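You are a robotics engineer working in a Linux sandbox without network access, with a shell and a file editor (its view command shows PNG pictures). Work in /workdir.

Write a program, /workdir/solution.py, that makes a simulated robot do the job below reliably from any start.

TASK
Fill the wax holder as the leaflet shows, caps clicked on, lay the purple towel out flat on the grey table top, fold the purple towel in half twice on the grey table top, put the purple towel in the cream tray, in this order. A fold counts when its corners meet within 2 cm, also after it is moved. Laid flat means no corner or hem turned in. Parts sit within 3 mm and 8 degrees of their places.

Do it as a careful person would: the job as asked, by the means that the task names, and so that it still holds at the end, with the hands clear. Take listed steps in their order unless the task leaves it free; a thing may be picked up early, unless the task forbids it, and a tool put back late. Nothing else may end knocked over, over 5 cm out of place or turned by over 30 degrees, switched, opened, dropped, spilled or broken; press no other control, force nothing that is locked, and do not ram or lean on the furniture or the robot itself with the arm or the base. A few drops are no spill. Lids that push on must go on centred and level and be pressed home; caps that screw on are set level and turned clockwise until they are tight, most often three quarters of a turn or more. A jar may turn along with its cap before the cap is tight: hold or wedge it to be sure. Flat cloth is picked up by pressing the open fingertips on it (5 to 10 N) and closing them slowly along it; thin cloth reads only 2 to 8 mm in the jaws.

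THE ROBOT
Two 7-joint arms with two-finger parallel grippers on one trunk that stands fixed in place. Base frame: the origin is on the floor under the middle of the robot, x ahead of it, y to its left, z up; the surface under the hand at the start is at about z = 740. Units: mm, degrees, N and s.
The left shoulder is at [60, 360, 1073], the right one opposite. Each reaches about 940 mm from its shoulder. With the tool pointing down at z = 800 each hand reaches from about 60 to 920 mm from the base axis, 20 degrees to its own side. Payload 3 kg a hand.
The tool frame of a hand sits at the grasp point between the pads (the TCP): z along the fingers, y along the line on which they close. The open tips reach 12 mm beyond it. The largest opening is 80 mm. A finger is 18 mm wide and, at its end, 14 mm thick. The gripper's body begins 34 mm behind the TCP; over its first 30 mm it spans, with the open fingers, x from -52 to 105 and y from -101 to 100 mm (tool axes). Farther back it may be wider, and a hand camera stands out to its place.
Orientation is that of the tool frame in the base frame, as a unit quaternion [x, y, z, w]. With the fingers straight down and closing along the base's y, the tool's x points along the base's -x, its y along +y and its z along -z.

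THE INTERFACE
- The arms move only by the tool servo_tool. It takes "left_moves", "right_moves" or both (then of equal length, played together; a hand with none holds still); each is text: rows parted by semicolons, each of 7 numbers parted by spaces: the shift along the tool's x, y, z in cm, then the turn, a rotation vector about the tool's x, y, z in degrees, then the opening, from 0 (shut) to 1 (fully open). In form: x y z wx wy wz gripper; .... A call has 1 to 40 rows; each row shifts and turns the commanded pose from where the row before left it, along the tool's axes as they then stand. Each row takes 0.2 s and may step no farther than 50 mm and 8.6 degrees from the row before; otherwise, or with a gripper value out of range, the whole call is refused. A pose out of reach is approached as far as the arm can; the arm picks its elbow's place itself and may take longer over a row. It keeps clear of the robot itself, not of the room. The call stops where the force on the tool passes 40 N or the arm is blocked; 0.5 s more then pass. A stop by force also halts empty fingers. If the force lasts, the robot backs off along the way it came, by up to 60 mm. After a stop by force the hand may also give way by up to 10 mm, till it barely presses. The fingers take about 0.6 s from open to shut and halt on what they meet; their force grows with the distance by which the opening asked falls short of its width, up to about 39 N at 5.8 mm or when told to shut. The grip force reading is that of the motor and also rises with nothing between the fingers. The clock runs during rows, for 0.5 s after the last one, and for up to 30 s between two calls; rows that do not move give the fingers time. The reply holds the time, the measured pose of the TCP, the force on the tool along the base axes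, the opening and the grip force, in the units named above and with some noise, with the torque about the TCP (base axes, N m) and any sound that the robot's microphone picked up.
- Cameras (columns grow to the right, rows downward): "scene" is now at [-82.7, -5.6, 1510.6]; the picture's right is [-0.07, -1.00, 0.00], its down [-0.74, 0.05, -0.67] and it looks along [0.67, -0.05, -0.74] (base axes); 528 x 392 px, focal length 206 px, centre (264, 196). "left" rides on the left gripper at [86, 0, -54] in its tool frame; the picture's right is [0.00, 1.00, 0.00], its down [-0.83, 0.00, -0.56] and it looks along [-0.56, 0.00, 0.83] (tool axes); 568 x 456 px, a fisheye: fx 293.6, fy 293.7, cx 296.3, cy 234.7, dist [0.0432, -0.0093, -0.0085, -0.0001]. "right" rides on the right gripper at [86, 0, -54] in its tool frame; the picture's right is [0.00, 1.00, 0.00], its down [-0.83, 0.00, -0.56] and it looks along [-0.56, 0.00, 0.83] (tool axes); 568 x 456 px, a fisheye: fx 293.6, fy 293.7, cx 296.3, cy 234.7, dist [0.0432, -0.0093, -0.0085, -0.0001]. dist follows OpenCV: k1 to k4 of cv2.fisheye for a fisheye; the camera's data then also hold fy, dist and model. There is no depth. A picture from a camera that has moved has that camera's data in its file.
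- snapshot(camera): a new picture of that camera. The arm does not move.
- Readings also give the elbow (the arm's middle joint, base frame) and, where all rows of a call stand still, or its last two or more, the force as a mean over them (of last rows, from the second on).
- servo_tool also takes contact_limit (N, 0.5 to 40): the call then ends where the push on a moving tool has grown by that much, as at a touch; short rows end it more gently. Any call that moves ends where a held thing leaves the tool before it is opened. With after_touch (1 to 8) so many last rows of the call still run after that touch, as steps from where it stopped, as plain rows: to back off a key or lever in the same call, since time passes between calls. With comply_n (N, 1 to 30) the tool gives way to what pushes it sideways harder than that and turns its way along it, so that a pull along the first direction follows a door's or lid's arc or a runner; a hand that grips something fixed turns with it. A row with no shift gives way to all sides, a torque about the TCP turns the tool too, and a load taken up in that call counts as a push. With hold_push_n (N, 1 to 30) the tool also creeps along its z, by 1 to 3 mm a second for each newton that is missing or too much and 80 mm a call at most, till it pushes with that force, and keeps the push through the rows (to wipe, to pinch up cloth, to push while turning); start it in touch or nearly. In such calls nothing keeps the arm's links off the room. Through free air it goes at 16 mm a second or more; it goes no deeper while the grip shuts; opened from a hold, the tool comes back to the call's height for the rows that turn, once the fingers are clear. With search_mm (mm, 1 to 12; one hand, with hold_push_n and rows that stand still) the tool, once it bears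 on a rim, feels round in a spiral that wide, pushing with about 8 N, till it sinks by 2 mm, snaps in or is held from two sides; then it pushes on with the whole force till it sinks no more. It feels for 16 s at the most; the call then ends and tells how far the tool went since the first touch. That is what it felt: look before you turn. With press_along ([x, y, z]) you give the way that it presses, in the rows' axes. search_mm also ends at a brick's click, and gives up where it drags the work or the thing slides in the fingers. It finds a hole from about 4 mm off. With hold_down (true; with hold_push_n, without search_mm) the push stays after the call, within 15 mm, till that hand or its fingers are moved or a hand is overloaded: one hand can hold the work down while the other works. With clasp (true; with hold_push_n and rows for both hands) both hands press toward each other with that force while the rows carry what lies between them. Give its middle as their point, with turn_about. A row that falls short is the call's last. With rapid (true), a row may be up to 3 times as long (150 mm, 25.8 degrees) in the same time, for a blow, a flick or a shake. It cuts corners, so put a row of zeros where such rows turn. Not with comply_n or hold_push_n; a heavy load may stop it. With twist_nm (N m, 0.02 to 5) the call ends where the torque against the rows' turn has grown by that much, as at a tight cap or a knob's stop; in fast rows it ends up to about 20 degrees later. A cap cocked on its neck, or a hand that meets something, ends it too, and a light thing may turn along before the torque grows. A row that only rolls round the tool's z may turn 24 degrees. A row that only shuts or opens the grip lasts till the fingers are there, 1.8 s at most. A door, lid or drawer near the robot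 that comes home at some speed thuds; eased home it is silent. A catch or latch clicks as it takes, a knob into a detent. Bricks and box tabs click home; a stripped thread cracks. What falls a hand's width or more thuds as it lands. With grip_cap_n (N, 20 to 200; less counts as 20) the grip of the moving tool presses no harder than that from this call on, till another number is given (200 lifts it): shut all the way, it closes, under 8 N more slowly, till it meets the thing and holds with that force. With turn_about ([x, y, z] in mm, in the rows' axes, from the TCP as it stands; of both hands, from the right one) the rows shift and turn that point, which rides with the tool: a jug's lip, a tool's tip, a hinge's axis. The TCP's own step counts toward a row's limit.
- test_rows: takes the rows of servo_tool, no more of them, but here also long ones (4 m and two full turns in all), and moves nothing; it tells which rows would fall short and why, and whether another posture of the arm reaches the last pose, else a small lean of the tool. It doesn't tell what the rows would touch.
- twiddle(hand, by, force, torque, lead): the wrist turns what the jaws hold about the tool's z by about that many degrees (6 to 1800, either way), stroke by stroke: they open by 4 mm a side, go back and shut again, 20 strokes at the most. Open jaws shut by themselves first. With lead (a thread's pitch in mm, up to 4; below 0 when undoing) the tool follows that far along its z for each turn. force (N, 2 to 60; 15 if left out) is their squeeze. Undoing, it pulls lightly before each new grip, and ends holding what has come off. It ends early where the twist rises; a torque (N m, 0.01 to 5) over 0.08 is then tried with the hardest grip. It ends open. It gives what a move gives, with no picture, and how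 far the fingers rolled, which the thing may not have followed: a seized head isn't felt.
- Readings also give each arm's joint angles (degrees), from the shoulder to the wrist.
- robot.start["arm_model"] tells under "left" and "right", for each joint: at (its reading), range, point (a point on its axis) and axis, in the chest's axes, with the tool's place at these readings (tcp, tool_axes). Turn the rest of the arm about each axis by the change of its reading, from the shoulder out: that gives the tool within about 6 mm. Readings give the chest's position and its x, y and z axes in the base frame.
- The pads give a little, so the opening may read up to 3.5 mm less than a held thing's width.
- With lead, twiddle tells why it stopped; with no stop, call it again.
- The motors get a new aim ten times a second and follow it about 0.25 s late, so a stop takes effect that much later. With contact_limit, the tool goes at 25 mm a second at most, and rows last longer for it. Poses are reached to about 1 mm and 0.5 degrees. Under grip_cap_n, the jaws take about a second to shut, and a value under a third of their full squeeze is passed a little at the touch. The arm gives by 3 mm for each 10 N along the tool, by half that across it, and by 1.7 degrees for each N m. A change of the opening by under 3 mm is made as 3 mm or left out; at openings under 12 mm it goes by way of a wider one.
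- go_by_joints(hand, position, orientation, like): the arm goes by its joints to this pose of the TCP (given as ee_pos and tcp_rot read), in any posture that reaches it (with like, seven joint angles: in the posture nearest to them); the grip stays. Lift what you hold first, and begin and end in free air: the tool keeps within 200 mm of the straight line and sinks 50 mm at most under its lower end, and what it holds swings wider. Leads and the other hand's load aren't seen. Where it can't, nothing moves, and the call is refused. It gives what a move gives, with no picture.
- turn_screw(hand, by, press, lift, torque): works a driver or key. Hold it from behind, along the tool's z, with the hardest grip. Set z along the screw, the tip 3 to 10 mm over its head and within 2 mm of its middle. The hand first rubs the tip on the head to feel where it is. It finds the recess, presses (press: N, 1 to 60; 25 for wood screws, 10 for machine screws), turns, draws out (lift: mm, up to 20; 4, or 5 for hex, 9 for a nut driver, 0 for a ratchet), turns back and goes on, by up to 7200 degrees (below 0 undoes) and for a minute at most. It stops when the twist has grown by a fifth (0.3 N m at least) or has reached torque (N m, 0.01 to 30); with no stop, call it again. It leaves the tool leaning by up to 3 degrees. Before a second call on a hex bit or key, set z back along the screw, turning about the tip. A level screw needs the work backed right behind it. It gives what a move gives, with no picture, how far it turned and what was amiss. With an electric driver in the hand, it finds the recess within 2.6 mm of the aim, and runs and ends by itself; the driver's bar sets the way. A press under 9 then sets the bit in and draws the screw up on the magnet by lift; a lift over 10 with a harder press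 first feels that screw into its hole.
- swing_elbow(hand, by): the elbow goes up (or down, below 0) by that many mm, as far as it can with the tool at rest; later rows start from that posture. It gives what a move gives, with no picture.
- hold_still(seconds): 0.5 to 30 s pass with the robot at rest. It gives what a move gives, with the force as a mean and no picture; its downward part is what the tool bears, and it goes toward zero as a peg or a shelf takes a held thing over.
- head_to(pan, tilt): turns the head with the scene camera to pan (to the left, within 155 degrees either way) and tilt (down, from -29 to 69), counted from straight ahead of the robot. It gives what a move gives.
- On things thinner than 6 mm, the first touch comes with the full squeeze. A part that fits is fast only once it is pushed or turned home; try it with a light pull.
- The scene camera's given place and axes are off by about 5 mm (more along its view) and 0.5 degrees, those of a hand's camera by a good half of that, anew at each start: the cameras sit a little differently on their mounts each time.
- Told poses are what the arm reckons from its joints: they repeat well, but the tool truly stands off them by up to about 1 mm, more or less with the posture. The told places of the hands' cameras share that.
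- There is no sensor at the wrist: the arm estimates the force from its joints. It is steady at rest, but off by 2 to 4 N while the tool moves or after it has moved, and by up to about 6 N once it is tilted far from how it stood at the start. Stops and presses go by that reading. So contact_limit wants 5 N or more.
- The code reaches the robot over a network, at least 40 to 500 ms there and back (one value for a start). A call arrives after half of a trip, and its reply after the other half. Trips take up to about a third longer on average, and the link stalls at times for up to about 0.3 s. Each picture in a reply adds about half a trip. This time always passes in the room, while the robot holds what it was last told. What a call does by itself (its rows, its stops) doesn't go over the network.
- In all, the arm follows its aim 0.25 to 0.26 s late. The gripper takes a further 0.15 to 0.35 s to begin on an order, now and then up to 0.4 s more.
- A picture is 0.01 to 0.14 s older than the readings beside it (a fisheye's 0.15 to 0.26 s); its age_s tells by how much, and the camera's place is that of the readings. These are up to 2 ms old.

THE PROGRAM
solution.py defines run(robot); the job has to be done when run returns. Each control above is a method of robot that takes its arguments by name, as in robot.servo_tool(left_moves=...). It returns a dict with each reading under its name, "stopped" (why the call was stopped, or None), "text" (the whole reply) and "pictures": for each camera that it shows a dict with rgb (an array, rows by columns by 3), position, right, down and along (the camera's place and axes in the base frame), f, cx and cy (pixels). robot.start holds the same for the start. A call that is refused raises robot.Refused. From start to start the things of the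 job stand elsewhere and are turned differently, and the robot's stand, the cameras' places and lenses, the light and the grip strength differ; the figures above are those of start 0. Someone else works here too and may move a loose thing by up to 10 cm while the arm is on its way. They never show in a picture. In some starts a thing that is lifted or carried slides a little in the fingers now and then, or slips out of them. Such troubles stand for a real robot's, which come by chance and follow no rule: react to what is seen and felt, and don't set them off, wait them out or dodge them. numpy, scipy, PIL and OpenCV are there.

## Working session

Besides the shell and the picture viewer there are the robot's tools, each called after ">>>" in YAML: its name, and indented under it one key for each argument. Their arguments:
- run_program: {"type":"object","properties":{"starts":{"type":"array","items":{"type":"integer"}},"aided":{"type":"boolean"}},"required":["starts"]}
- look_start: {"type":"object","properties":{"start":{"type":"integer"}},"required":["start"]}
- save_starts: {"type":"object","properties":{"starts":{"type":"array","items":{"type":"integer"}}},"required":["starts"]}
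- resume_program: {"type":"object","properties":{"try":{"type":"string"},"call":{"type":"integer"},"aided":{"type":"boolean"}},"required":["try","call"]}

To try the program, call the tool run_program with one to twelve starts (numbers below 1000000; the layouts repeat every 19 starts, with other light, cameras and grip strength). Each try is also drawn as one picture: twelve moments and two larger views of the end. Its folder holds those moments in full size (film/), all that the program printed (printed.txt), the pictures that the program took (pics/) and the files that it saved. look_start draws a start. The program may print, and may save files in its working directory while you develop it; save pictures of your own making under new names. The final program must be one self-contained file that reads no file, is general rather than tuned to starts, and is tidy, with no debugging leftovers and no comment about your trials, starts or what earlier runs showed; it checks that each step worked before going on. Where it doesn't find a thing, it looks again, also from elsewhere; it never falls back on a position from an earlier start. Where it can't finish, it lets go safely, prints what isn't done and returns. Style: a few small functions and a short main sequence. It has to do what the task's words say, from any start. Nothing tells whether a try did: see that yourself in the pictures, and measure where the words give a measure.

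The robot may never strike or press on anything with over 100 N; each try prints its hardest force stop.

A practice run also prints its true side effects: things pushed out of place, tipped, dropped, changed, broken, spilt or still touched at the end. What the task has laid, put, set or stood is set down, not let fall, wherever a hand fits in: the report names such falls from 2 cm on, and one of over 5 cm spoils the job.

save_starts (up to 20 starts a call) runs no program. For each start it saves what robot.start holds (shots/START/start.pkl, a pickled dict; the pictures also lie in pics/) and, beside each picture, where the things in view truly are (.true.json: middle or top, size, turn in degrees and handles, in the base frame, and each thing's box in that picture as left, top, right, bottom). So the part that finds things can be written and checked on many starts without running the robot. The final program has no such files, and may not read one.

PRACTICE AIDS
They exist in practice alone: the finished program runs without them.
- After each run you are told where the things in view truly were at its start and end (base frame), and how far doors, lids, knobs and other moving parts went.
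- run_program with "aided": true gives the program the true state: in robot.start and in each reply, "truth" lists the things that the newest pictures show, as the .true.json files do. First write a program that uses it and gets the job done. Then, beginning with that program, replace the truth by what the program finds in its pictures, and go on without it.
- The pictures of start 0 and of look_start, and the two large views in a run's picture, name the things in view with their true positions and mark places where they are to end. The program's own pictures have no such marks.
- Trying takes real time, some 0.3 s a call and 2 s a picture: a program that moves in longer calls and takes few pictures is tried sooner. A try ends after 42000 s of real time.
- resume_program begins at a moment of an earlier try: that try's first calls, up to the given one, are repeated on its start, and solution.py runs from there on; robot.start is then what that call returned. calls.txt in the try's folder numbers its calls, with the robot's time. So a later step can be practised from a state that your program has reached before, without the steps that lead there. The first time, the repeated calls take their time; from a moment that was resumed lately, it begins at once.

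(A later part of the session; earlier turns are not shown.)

>>> run_program:
  starts: [437,438,439,440,441,442,443,444,445,446,447,448]
  aided: true

```text
start 437: the program ran to its end; ended at 1113 s after 588 calls; force stops 1, the hardest at 45 N; side effects: none; picture: runs/122_start437/film.png
truly, at the start (base frame, mm): wooden holder middle [481.0, 319.0, 757.0], turned -90.0 degrees; yellow wax cartridge middle [759.0, 122.0, 800.0], turned 152.0 degrees; pink wax cartridge middle [592.0, 348.0, 800.0], turned -95.0 degrees; green oil bottle middle [751.0, 357.0, 788.0], turned -103.0 degrees; blue talc shaker middle [667.0, 192.0, 780.0], turned 85.0 degrees; cartridge cap middle [614.0, 282.0, 753.0], turned -4.0 degrees; cartridge cap middle [600.0, 142.0, 753.0], turned -19.0 degrees; talc cap middle [625.0, 460.0, 748.0], turned -159.0 degrees; purple towel middle [575.0, -109.0, 766.0], its own corners [[517.0, -181.0, 743.0], [609.0, -105.0, 742.0], [653.0, 21.0, 756.0], [438.0, -98.0, 744.0]], 27% lying open; grey table top top [760.0, -50.0, 740.0], turned -90.0 degrees; cream tray inside top [565.0, -385.0, 744.0], turned -90.0 degrees; cream tray middle [565.0, -385.0, 754.0], turned -90.0 degrees
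truly, at the end (base frame, mm): wooden holder middle [481.0, 319.0, 757.0], turned -90.0 degrees; yellow wax cartridge middle [514.0, 356.0, 806.0], turned 90.0 degrees; pink wax cartridge middle [513.0, 283.0, 806.0], turned -89.0 degrees; green oil bottle middle [456.0, 354.0, 794.0], turned 87.0 degrees; blue talc shaker middle [457.0, 282.0, 786.0], turned 134.0 degrees; cartridge cap middle [513.0, 283.0, 859.0], turned 91.0 degrees; cartridge cap middle [514.0, 356.0, 859.0], turned -91.0 degrees; talc cap middle [457.0, 282.0, 825.0], turned -127.0 degrees; purple towel middle [598.0, -438.0, 757.0], its own corners [[681.0, -506.0, 746.0], [690.0, -500.0, 782.0], [693.0, -508.0, 750.0], [693.0, -503.0, 747.0]], 24% lying open; grey table top top [760.0, -50.0, 740.0], turned -90.0 degrees; cream tray inside top [564.0, -393.0, 744.0], turned -91.0 degrees; cream tray middle [564.0, -393.0, 754.0], turned -91.0 degrees
looking again: the talc shaker is not where it was
looking again: the part slipped out
looking again: the part slipped out
== fill_holder ok call 383 t717
== lay_flat ok call 425 t801
== spin ok call 464 t875
t19 s12 e12 e11  gather at call 528
p20 s22 s15 e16 e14 e12 done
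END own [[681,-506,746],[690,-500,782],[693,-508,750],[693,-503,747]] gaps [11,12,9,12,4,5]

start 438: the program ran to its end; ended at 1007 s after 527 calls; force stops 0; side effects: none; picture: runs/122_start438/film.png
truly, at the start (base frame, mm): wooden holder middle [591.0, 407.0, 757.0], turned 95.0 degrees; yellow wax cartridge middle [832.0, 237.0, 800.0], turned -114.0 degrees; pink wax cartridge middle [695.0, 197.0, 800.0], turned -141.0 degrees; green oil bottle middle [686.0, 539.0, 788.0], turned -173.0 degrees; blue talc shaker middle [603.0, 151.0, 780.0], turned 142.0 degrees; cartridge cap middle [750.0, 394.0, 753.0], turned 105.0 degrees; cartridge cap middle [776.0, 322.0, 753.0], turned -27.0 degrees; talc cap middle [920.0, 232.0, 748.0], turned 107.0 degrees; purple towel middle [679.0, -7.0, 767.0], its own corners [[595.0, -49.0, 743.0], [712.0, -18.0, 744.0], [817.0, 75.0, 755.0], [561.0, 55.0, 745.0]], 28% lying open; grey table top top [860.0, 0.0, 740.0], turned -90.0 degrees; cream tray inside top [665.0, -335.0, 744.0], turned -90.0 degrees; cream tray middle [665.0, -335.0, 754.0], turned -90.0 degrees
truly, at the end (base frame, mm): wooden holder middle [592.0, 407.0, 757.0], turned 95.0 degrees; yellow wax cartridge middle [565.0, 369.0, 806.0], turned -85.0 degrees; pink wax cartridge middle [558.0, 441.0, 806.0], turned -85.0 degrees; green oil bottle middle [622.0, 372.0, 794.0], turned 43.0 degrees; blue talc shaker middle [616.0, 445.0, 786.0], turned 68.0 degrees; cartridge cap middle [558.0, 441.0, 859.0], turned 95.0 degrees; cartridge cap middle [565.0, 369.0, 859.0], turned -85.0 degrees; talc cap middle [616.0, 445.0, 825.0], turned -45.0 degrees; purple towel middle [697.0, -384.0, 757.0], its own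 corners [[792.0, -449.0, 778.0], [792.0, -453.0, 747.0], [792.0, -448.0, 752.0], [792.0, -453.0, 753.0]], 26% lying open; grey table top top [860.0, 0.0, 740.0], turned -90.0 degrees; cream tray inside top [665.0, -340.0, 744.0], turned -91.0 degrees; cream tray middle [665.0, -340.0, 754.0], turned -91.0 degrees
== fill_holder ok call 199 t348
== lay_flat ok call 364 t683
== spin ok call 403 t760
t24 s17 e11 e12  gather at call 467
p15 s17 s12 e6 e5 e5 done
END own [[792,-449,778],[792,-453,747],[792,-448,752],[792,-453,753]] gaps [4,1,5,4,0,5]

start 439: the program ran to its end; ended at 848 s after 426 calls; force stops 0; side effects: none; picture: runs/122_start439/film.png
truly, at the start (base frame, mm): wooden holder middle [316.0, 311.0, 757.0], turned -102.0 degrees; yellow wax cartridge middle [580.0, 12.0, 800.0], turned -19.0 degrees; pink wax cartridge middle [520.0, 346.0, 800.0], turned 45.0 degrees; green oil bottle middle [302.0, 458.0, 788.0], turned 22.0 degrees; blue talc shaker middle [502.0, 137.0, 780.0], turned 127.0 degrees; cartridge cap middle [447.0, 420.0, 753.0], turned -33.0 degrees; cartridge cap middle [296.0, 116.0, 753.0], turned -75.0 degrees; talc cap middle [617.0, 130.0, 748.0], turned -87.0 degrees; purple towel middle [391.0, -99.0, 769.0], its own corners [[330.0, -164.0, 743.0], [423.0, -90.0, 743.0], [477.0, 33.0, 752.0], [260.0, -73.0, 750.0]], 26% lying open; grey table top top [560.0, -50.0, 740.0], turned -90.0 degrees; cream tray inside top [365.0, -385.0, 744.0], turned -90.0 degrees; waxing leaflet middle [789.0, 75.0, 873.0], turned -94.0 degrees
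truly, at the end (base frame, mm): wooden holder middle [315.0, 311.0, 757.0], turned -102.0 degrees; yellow wax cartridge middle [355.0, 340.0, 806.0], turned -102.0 degrees; pink wax cartridge middle [340.0, 270.0, 806.0], turned 78.0 degrees; green oil bottle middle [296.0, 352.0, 794.0], turned -44.0 degrees; blue talc shaker middle [283.0, 282.0, 786.0], turned 27.0 degrees; cartridge cap middle [411.0, 338.0, 751.0], turned -21.0 degrees; cartridge cap middle [675.0, 121.0, 751.0], turned -87.0 degrees; talc cap middle [283.0, 282.0, 825.0], turned -87.0 degrees; purple towel middle [391.0, -99.0, 769.0], its own corners [[330.0, -164.0, 743.0], [423.0, -90.0, 743.0], [477.0, 33.0, 752.0], [260.0, -73.0, 750.0]], 26% lying open; grey table top top [560.0, -50.0, 740.0], turned -90.0 degrees; cream tray inside top [365.0, -385.0, 744.0], turned -90.0 degrees; cream tray middle [365.0, -385.0, 754.0], turned -90.0 degrees
looking again: the part slipped out
looking again: the yellow cartridge had to be moved
looking again: the part slipped out
SLID oil bottle [-0.0,0.0,7.6] [0.0,0.0,0.0]
looking again: the part slipped out
looking again: the part slipped out
the cartridge cap can't be reached; not done: fill the wax holder; lay out and fold the towel and put it in the tray
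END own [[330,-164,743],[423,-90,743],[477,33,752],[260,-73,750]] gaps [119,246,134,115,164,242]

start 440: the program ran to its end; ended at 820 s after 465 calls; force stops 0; side effects: none; picture: runs/122_start440/film.png
truly, at the start (base frame, mm): wooden holder middle [683.0, 332.0, 757.0], turned 180.0 degrees; yellow wax cartridge middle [648.0, 213.0, 800.0], turned 64.0 degrees; pink wax cartridge middle [575.0, 416.0, 800.0], turned 74.0 degrees; green oil bottle middle [639.0, 540.0, 788.0], turned -2.0 degrees; blue talc shaker middle [744.0, 202.0, 780.0], turned -41.0 degrees; cartridge cap middle [826.0, 214.0, 753.0], turned -140.0 degrees; cartridge cap middle [563.0, 168.0, 753.0], turned -81.0 degrees; talc cap middle [824.0, 387.0, 748.0], turned 146.0 degrees; purple towel middle [628.0, -24.0, 770.0], its own corners [[558.0, -80.0, 743.0], [665.0, -28.0, 744.0], [741.0, 82.0, 754.0], [500.0, 17.0, 744.0]], 27% lying open; grey table top top [810.0, 0.0, 740.0], turned -90.0 degrees; cream tray inside top [615.0, -335.0, 744.0], turned -90.0 degrees; cream tray middle [615.0, -335.0, 754.0], turned -90.0 degrees
truly, at the end (base frame, mm): wooden holder middle [684.0, 332.0, 757.0], turned 180.0 degrees; yellow wax cartridge middle [721.0, 300.0, 806.0], turned 180.0 degrees; pink wax cartridge middle [649.0, 300.0, 806.0], turned -180.0 degrees; green oil bottle middle [720.0, 357.0, 794.0], turned -58.0 degrees; blue talc shaker middle [649.0, 359.0, 786.0], turned 107.0 degrees; cartridge cap middle [649.0, 300.0, 859.0], turned -180.0 degrees; cartridge cap middle [721.0, 300.0, 859.0], turned 0.0 degrees; talc cap middle [649.0, 359.0, 825.0], turned -110.0 degrees; purple towel middle [647.0, -384.0, 758.0], its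 own corners [[728.0, -448.0, 747.0], [741.0, -447.0, 779.0], [744.0, -454.0, 747.0], [744.0, -449.0, 750.0]], 25% lying open; grey table top top [810.0, 0.0, 740.0], turned -90.0 degrees; cream tray inside top [614.0, -340.0, 744.0], turned -91.0 degrees; cream tray middle [614.0, -340.0, 754.0], turned -91.0 degrees
== fill_holder ok call 198 t326
== lay_flat ok call 302 t505
== spin ok call 341 t580
t23 s13 e14 e9  gather at call 405
p18 s19 s16 e17 e17 e17 done
END own [[728,-448,747],[741,-447,779],[744,-454,747],[744,-449,750]] gaps [13,17,8,16,4,5]

start 441: the program ran to its end; ended at 1189 s after 593 calls; force stops 0; side effects: none; picture: runs/122_start441/film.png
truly, at the start (base frame, mm): wooden holder middle [592.0, 266.0, 757.0], turned 142.0 degrees; yellow wax cartridge middle [572.0, 105.0, 800.0], turned -87.0 degrees; pink wax cartridge middle [636.0, 99.0, 800.0], turned -173.0 degrees; green oil bottle middle [639.0, 435.0, 788.0], turned 152.0 degrees; blue talc shaker middle [881.0, 86.0, 780.0], turned -55.0 degrees; cartridge cap middle [744.0, 124.0, 753.0], turned 27.0 degrees; cartridge cap middle [737.0, 258.0, 753.0], turned -62.0 degrees; talc cap middle [808.0, 297.0, 748.0], turned 152.0 degrees; purple towel middle [643.0, -114.0, 770.0], its own corners [[589.0, -187.0, 743.0], [670.0, -99.0, 743.0], [703.0, 32.0, 756.0], [521.0, -140.0, 743.0]], 25% lying open; grey table top top [810.0, -100.0, 740.0], turned -90.0 degrees; cream tray inside top [615.0, -435.0, 744.0], turned -90.0 degrees; cream tray middle [615.0, -435.0, 754.0], turned -90.0 degrees
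truly, at the end (base frame, mm): wooden holder middle [593.0, 266.0, 757.0], turned 142.0 degrees; yellow wax cartridge middle [602.0, 218.0, 806.0], turned 142.0 degrees; pink wax cartridge middle [546.0, 263.0, 806.0], turned 142.0 degrees; green oil bottle middle [638.0, 263.0, 794.0], turned 53.0 degrees; blue talc shaker middle [582.0, 308.0, 786.0], turned 168.0 degrees; cartridge cap middle [546.0, 263.0, 859.0], turned 142.0 degrees; cartridge cap middle [602.0, 218.0, 859.0], turned -38.0 degrees; talc cap middle [582.0, 308.0, 825.0], turned 177.0 degrees; purple towel middle [646.0, -490.0, 757.0], its own corners [[743.0, -555.0, 747.0], [732.0, -559.0, 783.0], [739.0, -561.0, 747.0], [742.0, -556.0, 753.0]], 25% lying open; grey table top top [810.0, -100.0, 740.0], turned -90.0 degrees; cream tray inside top [614.0, -445.0, 744.0], turned -92.0 degrees; cream tray middle [614.0, -445.0, 754.0], turned -92.0 degrees
looking again: the part slipped out
looking again: the part slipped out
== fill_holder ok call 344 t683
== lay_flat ok call 430 t852
== spin ok call 469 t933
t22 s11 e16 e13  gather at call 533
p21 s20 s10 e12 e12 e12 done
END own [[743,-555,747],[732,-559,783],[739,-561,747],[742,-556,753]] gaps [12,7,7,1,10,6]

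start 442: the program ran to its end; ended at 998 s after 491 calls; force stops 1, the hardest at 46 N; side effects: none; picture: runs/122_start442/film.png
truly, at the start (base frame, mm): wooden holder middle [491.0, 291.0, 757.0], turned -64.0 degrees; yellow wax cartridge middle [608.0, 157.0, 800.0], turned -6.0 degrees; pink wax cartridge middle [742.0, 61.0, 800.0], turned -97.0 degrees; green oil bottle middle [549.0, 69.0, 788.0], turned 17.0 degrees; blue talc shaker middle [415.0, 141.0, 780.0], turned -137.0 degrees; cartridge cap middle [674.0, 78.0, 753.0], turned -85.0 degrees; cartridge cap middle [629.0, 361.0, 753.0], turned 85.0 degrees; talc cap middle [809.0, 328.0, 748.0], turned -159.0 degrees; purple towel middle [550.0, -185.0, 767.0], its own corners [[502.0, -264.0, 743.0], [585.0, -186.0, 743.0], [636.0, -62.0, 755.0], [418.0, -161.0, 745.0]], 26% lying open; grey table top top [710.0, -150.0, 740.0], turned -90.0 degrees; cream tray inside top [515.0, -485.0, 744.0], turned -90.0 degrees; cream tray middle [515.0, -485.0, 754.0], turned -90.0 degrees
truly, at the end (base frame, mm): wooden holder middle [492.0, 291.0, 757.0], turned -64.0 degrees; yellow wax cartridge middle [505.0, 338.0, 806.0], turned -64.0 degrees; pink wax cartridge middle [537.0, 273.0, 806.0], turned -64.0 degrees; green oil bottle middle [452.0, 311.0, 794.0], turned 114.0 degrees; blue talc shaker middle [485.0, 247.0, 786.0], turned -37.0 degrees; cartridge cap middle [505.0, 338.0, 859.0], turned -64.0 degrees; cartridge cap middle [537.0, 273.0, 859.0], turned 116.0 degrees; talc cap middle [485.0, 247.0, 825.0], turned -57.0 degrees; purple towel middle [548.0, -534.0, 758.0], its own corners [[633.0, -596.0, 749.0], [635.0, -601.0, 747.0], [646.0,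 -604.0, 777.0], [640.0, -591.0, 747.0]], 25% lying open; grey table top top [710.0, -150.0, 740.0], turned -90.0 degrees; cream tray inside top [515.0, -488.0, 744.0], turned -90.0 degrees; cream tray middle [515.0, -488.0, 754.0], turned -90.0 degrees
looking again: the cartridge cap is not where it was
== fill_holder ok call 239 t464
== lay_flat ok call 328 t657
== spin ok call 367 t738
t29 s15 e14 e15  gather at call 447
p21 s21 s14 e15 done
END own [[633,-596,749],[635,-601,747],[646,-604,777],[640,-591,747]] gaps [5,15,11,9,11,14]

start 443: the program ran to its end; ended at 1011 s after 439 calls; force stops 0; side effects: none; picture: runs/122_start443/film.png
truly, at the start (base frame, mm): wooden holder middle [366.0, 387.0, 757.0], turned -90.0 degrees; yellow wax cartridge middle [550.0, 377.0, 800.0], turned 96.0 degrees; pink wax cartridge middle [376.0, 239.0, 800.0], turned 179.0 degrees; green oil bottle middle [644.0, 166.0, 788.0], turned 165.0 degrees; blue talc shaker middle [367.0, 534.0, 780.0], turned 45.0 degrees; cartridge cap middle [543.0, 235.0, 753.0], turned -35.0 degrees; cartridge cap middle [698.0, 281.0, 753.0], turned 116.0 degrees; talc cap middle [543.0, 552.0, 748.0], turned 67.0 degrees; purple towel middle [467.0, 20.0, 770.0], its own corners [[388.0, -28.0, 743.0], [499.0, 10.0, 744.0], [585.0, 123.0, 756.0], [338.0, 65.0, 746.0]], 26% lying open; grey table top top [660.0, 50.0, 740.0], turned -90.0 degrees; cream tray inside top [465.0, -285.0, 744.0], turned -90.0 degrees; waxing leaflet middle [859.0, 170.0, 873.0], turned -88.0 degrees; cream tray middle [465.0, -285.0, 754.0], turned -90.0 degrees
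truly, at the end (base frame, mm): wooden holder middle [366.0, 387.0, 757.0], turned -90.0 degrees; yellow wax cartridge middle [397.0, 423.0, 806.0], turned 90.0 degrees; pink wax cartridge middle [397.0, 352.0, 806.0], turned -90.0 degrees; green oil bottle middle [715.0, 163.0, 757.0], turned -86.0 degrees; blue talc shaker middle [686.0, 31.0, 762.0], turned -45.0 degrees; cartridge cap middle [570.0, 268.0, 753.0], turned -17.0 degrees; cartridge cap middle [698.0, 281.0, 753.0], turned 116.0 degrees; talc cap middle [543.0, 552.0, 748.0], turned 67.0 degrees; purple towel middle [467.0, 20.0, 770.0], its own corners [[388.0, -28.0, 743.0], [499.0, 10.0, 744.0], [587.0, 122.0, 749.0], [338.0, 65.0, 746.0]], 26% lying open; grey table top top [660.0, 50.0, 740.0], turned -90.0 degrees; cream tray inside top [465.0, -285.0, 744.0], turned -90.0 degrees; cream tray middle [465.0, -285.0, 754.0], turned -90.0 degrees
looking again: the part slipped out
looking again: the pink cartridge had to be moved
looking again: the part slipped out
looking again: the talc shaker had to be moved
looking again: the talc shaker had to be moved
looking again: the part slipped out
there is no place for the talc shaker; not done: fill the wax holder; lay out and fold the towel and put it in the tray
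END own [[388,-28,743],[499,10,744],[587,122,749],[338,65,746]] gaps [117,249,142,106,170,255]

start 444: the program ran to its end; ended at 421 s after 226 calls; force stops 0; side effects: wx honey cap on the floor; picture: runs/122_start444/film.png
truly, at the start (base frame, mm): wooden holder middle [638.0, 472.0, 757.0], turned -167.0 degrees; yellow wax cartridge middle [511.0, 270.0, 800.0], turned -77.0 degrees; pink wax cartridge middle [659.0, 192.0, 800.0], turned -125.0 degrees; green oil bottle middle [852.0, 309.0, 788.0], turned -42.0 degrees; blue talc shaker middle [593.0, 312.0, 780.0], turned 118.0 degrees; cartridge cap middle [702.0, 127.0, 753.0], turned -168.0 degrees; cartridge cap middle [799.0, 241.0, 753.0], turned -105.0 degrees; talc cap middle [775.0, 166.0, 748.0], turned 130.0 degrees; purple towel middle [713.0, -76.0, 768.0], its own corners [[629.0, -116.0, 743.0], [746.0, -85.0, 743.0], [847.0, 23.0, 748.0], [601.0, -16.0, 745.0]], 27% lying open; grey table top top [860.0, -50.0, 740.0], turned -90.0 degrees; cream tray inside top [665.0, -385.0, 744.0], turned -90.0 degrees; cream tray middle [665.0, -385.0, 754.0], turned -90.0 degrees
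truly, at the end (base frame, mm): wooden holder middle [639.0, 472.0, 757.0], turned -167.0 degrees; yellow wax cartridge middle [681.0, 450.0, 806.0], turned 14.0 degrees; pink wax cartridge middle [611.0, 433.0, 806.0], turned 14.0 degrees; green oil bottle middle [668.0, 506.0, 794.0], turned -93.0 degrees; blue talc shaker middle [597.0, 489.0, 786.0], turned 8.0 degrees; cartridge cap middle [264.0, 180.0, 11.0], turned -105.0 degrees; cartridge cap middle [799.0, 241.0, 753.0], turned -105.0 degrees; talc cap middle [597.0, 489.0, 825.0], turned -172.0 degrees; purple towel middle [713.0, -76.0, 768.0], its own corners [[629.0, -116.0, 743.0], [746.0, -85.0, 743.0], [847.0, 23.0, 748.0], [601.0, -16.0, 745.0]], 27% lying open; grey table top top [860.0, -50.0, 740.0], turned -90.0 degrees; cream tray inside top [665.0, -385.0, 744.0], turned -90.0 degrees; cream tray middle [665.0, -385.0, 754.0], turned -90.0 degrees
looking again: the part slipped out
the cartridge cap can't be reached; not done: fill the wax holder; lay out and fold the towel and put it in the tray
END own [[629,-116,743],[746,-85,743],[847,23,748],[601,-16,745]] gaps [121,259,148,104,161,249]

start 445: the program ran to its end; ended at 1827 s after 822 calls; force stops 0; side effects: none; picture: runs/122_start445/film.png
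truly, at the start (base frame, mm): wooden holder middle [625.0, 268.0, 757.0], turned 163.0 degrees; yellow wax cartridge middle [762.0, 199.0, 800.0], turned 17.0 degrees; pink wax cartridge middle [770.0, 124.0, 800.0], turned 64.0 degrees; green oil bottle middle [787.0, 475.0, 788.0], turned -71.0 degrees; blue talc shaker middle [633.0, 405.0, 780.0], turned 47.0 degrees; cartridge cap middle [747.0, 306.0, 753.0], turned 80.0 degrees; cartridge cap middle [918.0, 272.0, 753.0], turned 3.0 degrees; talc cap middle [586.0, 77.0, 748.0], turned 122.0 degrees; purple towel middle [681.0, -72.0, 769.0], its own corners [[637.0, -151.0, 743.0], [716.0, -71.0, 743.0], [747.0, 61.0, 754.0], [556.0, -68.0, 744.0]], 25% lying open; grey table top top [860.0, -50.0, 740.0], turned -90.0 degrees; cream tray inside top [665.0, -385.0, 744.0], turned -90.0 degrees; cream tray middle [665.0, -385.0, 754.0], turned -90.0 degrees
truly, at the end (base frame, mm): wooden holder middle [625.0, 269.0, 757.0], turned 163.0 degrees; yellow wax cartridge middle [651.0, 227.0, 806.0], turned 163.0 degrees; pink wax cartridge middle [582.0, 247.0, 806.0], turned 163.0 degrees; green oil bottle middle [667.0, 281.0, 794.0], turned -149.0 degrees; blue talc shaker middle [599.0, 304.0, 786.0], turned 20.0 degrees; cartridge cap middle [582.0, 247.0, 859.0], turned 163.0 degrees; cartridge cap middle [651.0, 227.0, 859.0], turned 163.0 degrees; talc cap middle [599.0, 304.0, 825.0], turned 110.0 degrees; purple towel middle [696.0, -435.0, 758.0], its own corners [[789.0, -505.0, 756.0], [790.0, -502.0, 752.0], [789.0, -504.0, 747.0], [795.0, -497.0, 778.0]], 25% lying open; grey table top top [860.0, -50.0, 740.0], turned -90.0 degrees; cream tray inside top [664.0, -391.0, 744.0], turned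 -91.0 degrees; cream tray middle [664.0, -391.0, 754.0], turned -91.0 degrees
looking again: the part slipped out
looking again: the yellow cartridge had to be moved
== fill_holder ok call 327 t733
== lay_flat ok call 659 t1470
== spin ok call 698 t1557
t25 s21 e17 e15  gather at call 762
p27 s28 s24 e14 e13 e10 done
END own [[789,-505,756],[790,-502,752],[789,-504,747],[795,-497,778]] gaps [3,1,2,10,7,9]

start 446: the program ran to its end; ended at 976 s after 493 calls; force stops 0; side effects: none; picture: runs/122_start446/film.png
truly, at the start (base frame, mm): wooden holder middle [532.0, 317.0, 757.0], turned -85.0 degrees; yellow wax cartridge middle [759.0, 289.0, 800.0], turned 142.0 degrees; pink wax cartridge middle [768.0, 413.0, 800.0], turned 97.0 degrees; green oil bottle middle [670.0, 381.0, 788.0], turned -42.0 degrees; blue talc shaker middle [837.0, 435.0, 780.0], turned 13.0 degrees; cartridge cap middle [742.0, 218.0, 753.0], turned 90.0 degrees; cartridge cap middle [592.0, 473.0, 753.0], turned 45.0 degrees; talc cap middle [677.0, 279.0, 748.0], turned 131.0 degrees; purple towel middle [645.0, -55.0, 768.0], its own corners [[603.0, -133.0, 743.0], [667.0, -35.0, 744.0], [689.0, 87.0, 756.0], [513.0, -77.0, 743.0]], 25% lying open; grey table top top [810.0, 0.0, 740.0], turned -90.0 degrees; cream tray inside top [615.0, -335.0, 744.0], turned -90.0 degrees; cream tray middle [615.0, -335.0, 754.0], turned -90.0 degrees
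truly, at the end (base frame, mm): wooden holder middle [533.0, 317.0, 757.0], turned -85.0 degrees; yellow wax cartridge middle [562.0, 356.0, 806.0], turned 94.0 degrees; pink wax cartridge middle [568.0, 285.0, 806.0], turned 95.0 degrees; green oil bottle middle [504.0, 351.0, 794.0], turned 87.0 degrees; blue talc shaker middle [511.0, 279.0, 786.0], turned 50.0 degrees; cartridge cap middle [568.0, 285.0, 859.0], turned 95.0 degrees; cartridge cap middle [562.0, 356.0, 859.0], turned 94.0 degrees; talc cap middle [511.0, 279.0, 825.0], turned -19.0 degrees; purple towel middle [646.0, -386.0, 758.0], its own corners [[736.0, -456.0, 753.0], [719.0, -456.0, 770.0], [743.0, -455.0, 773.0], [744.0, -454.0, 748.0]], 24% lying open; grey table top top [810.0, 0.0, 740.0], turned -90.0 degrees; cream tray inside top [615.0, -342.0, 744.0], turned -91.0 degrees; cream tray middle [615.0, -342.0, 754.0], turned -91.0 degrees
looking again: the part slipped out
== fill_holder ok call 241 t460
== lay_flat ok call 330 t642
== spin ok call 369 t724
t25 s19 e21 e17  gather at call 433
p19 s20 s14 e25 e26 e25 done
END own [[736,-456,753],[719,-456,770],[743,-455,773],[744,-454,748]] gaps [17,7,24,8,25,1]

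start 447: the program ran to its end; ended at 793 s after 445 calls; force stops 1, the hardest at 46 N; side effects: none; picture: runs/122_start447/film.png
truly, at the start (base frame, mm): wooden holder middle [466.0, 228.0, 757.0], turned -91.0 degrees; yellow wax cartridge middle [664.0, 169.0, 800.0], turned 115.0 degrees; pink wax cartridge middle [787.0, -27.0, 800.0], turned 60.0 degrees; green oil bottle middle [708.0, 306.0, 788.0], turned 12.0 degrees; blue talc shaker middle [788.0, 180.0, 780.0], turned 107.0 degrees; cartridge cap middle [775.0, 341.0, 753.0], turned 7.0 degrees; cartridge cap middle [634.0, 371.0, 753.0], turned -155.0 degrees; talc cap middle [796.0, 106.0, 748.0], turned 49.0 degrees; purple towel middle [630.0, -112.0, 767.0], its own corners [[560.0, -167.0, 743.0], [664.0, -111.0, 743.0], [730.0, 3.0, 754.0], [501.0, -79.0, 743.0]], 25% lying open; grey table top top [760.0, -100.0, 740.0], turned -90.0 degrees; cream tray inside top [565.0, -435.0, 744.0], turned -90.0 degrees; cream tray middle [565.0, -435.0, 754.0], turned -90.0 degrees
truly, at the end (base frame, mm): wooden holder middle [466.0, 228.0, 757.0], turned -91.0 degrees; yellow wax cartridge middle [500.0, 262.0, 806.0], turned 89.0 degrees; pink wax cartridge middle [498.0, 191.0, 806.0], turned -91.0 degrees; green oil bottle middle [441.0, 264.0, 794.0], turned 49.0 degrees; blue talc shaker middle [440.0, 193.0, 786.0], turned 126.0 degrees; cartridge cap middle [500.0, 262.0, 859.0], turned -91.0 degrees; cartridge cap middle [498.0, 191.0, 859.0], turned -91.0 degrees; talc cap middle [440.0, 193.0, 825.0], turned 91.0 degrees; purple towel middle [596.0, -482.0, 757.0], its own corners [[690.0, -554.0, 747.0], [696.0, -543.0, 776.0], [683.0, -555.0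, 753.0], [687.0, -550.0, 752.0]], 25% lying open; grey table top top [760.0, -100.0, 740.0], turned -90.0 degrees; cream tray inside top [565.0, -441.0, 744.0], turned -91.0 degrees; cream tray middle [565.0, -441.0, 754.0], turned -91.0 degrees
== fill_holder ok call 230 t395
== lay_flat ok call 282 t481
== spin ok call 321 t556
t28 s23 e18 e17  gather at call 385
p32 s36 s29 e23 e22 e18 done
END own [[690,-554,747],[696,-543,776],[683,-555,753],[687,-550,752]] gaps [13,7,18,5,11,6]

start 448: the program ran to its end; ended at 904 s after 470 calls; force stops 0; side effects: none; picture: runs/122_start448/film.png
truly, at the start (base frame, mm): wooden holder middle [577.0, 380.0, 757.0], turned 74.0 degrees; yellow wax cartridge middle [858.0, 294.0, 800.0], turned -14.0 degrees; pink wax cartridge middle [631.0, 234.0, 800.0], turned 77.0 degrees; green oil bottle middle [624.0, 552.0, 788.0], turned 77.0 degrees; blue talc shaker middle [530.0, 541.0, 780.0], turned -76.0 degrees; cartridge cap middle [865.0, 204.0, 753.0], turned 161.0 degrees; cartridge cap middle [693.0, 381.0, 753.0], turned 105.0 degrees; talc cap middle [780.0, 394.0, 748.0], turned -166.0 degrees; purple towel middle [600.0, 13.0, 767.0], its own corners [[545.0, -63.0, 743.0], [637.0, 16.0, 742.0], [686.0, 140.0, 756.0], [466.0, 31.0, 745.0]], 27% lying open; grey table top top [810.0, 50.0, 740.0], turned -90.0 degrees; cream tray inside top [615.0, -285.0, 744.0], turned -90.0 degrees; cream tray middle [615.0, -285.0, 754.0], turned -90.0 degrees
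truly, at the end (base frame, mm): wooden holder middle [578.0, 380.0, 757.0], turned 74.0 degrees; yellow wax cartridge middle [538.0, 354.0, 806.0], turned -106.0 degrees; pink wax cartridge middle [558.0, 422.0, 806.0], turned 74.0 degrees; green oil bottle middle [593.0, 339.0, 794.0], turned 29.0 degrees; blue talc shaker middle [614.0, 407.0, 786.0], turned 143.0 degrees; cartridge cap middle [558.0, 422.0, 859.0], turned 74.0 degrees; cartridge cap middle [538.0, 354.0, 859.0], turned 74.0 degrees; talc cap middle [614.0, 407.0, 825.0], turned 162.0 degrees; purple towel middle [645.0, -339.0, 757.0], its own corners [[743.0, -399.0, 747.0], [734.0, -413.0, 784.0], [736.0, -410.0, 747.0], [740.0, -405.0, 747.0]], 26% lying open; grey table top top [810.0, 50.0, 740.0], turned -90.0 degrees; cream tray inside top [614.0, -295.0, 744.0], turned -91.0 degrees; cream tray middle [614.0, -295.0, 754.0], turned -91.0 degrees
== fill_holder ok call 230 t424
== lay_flat ok call 315 t593
== spin ok call 354 t670
t24 s9 e14 e14  gather at call 418
p23 s23 s13 e14 e17 done
END own [[743,-399,747],[734,-413,784],[736,-410,747],[740,-405,747]] gaps [17,13,4,7,10,6]
```

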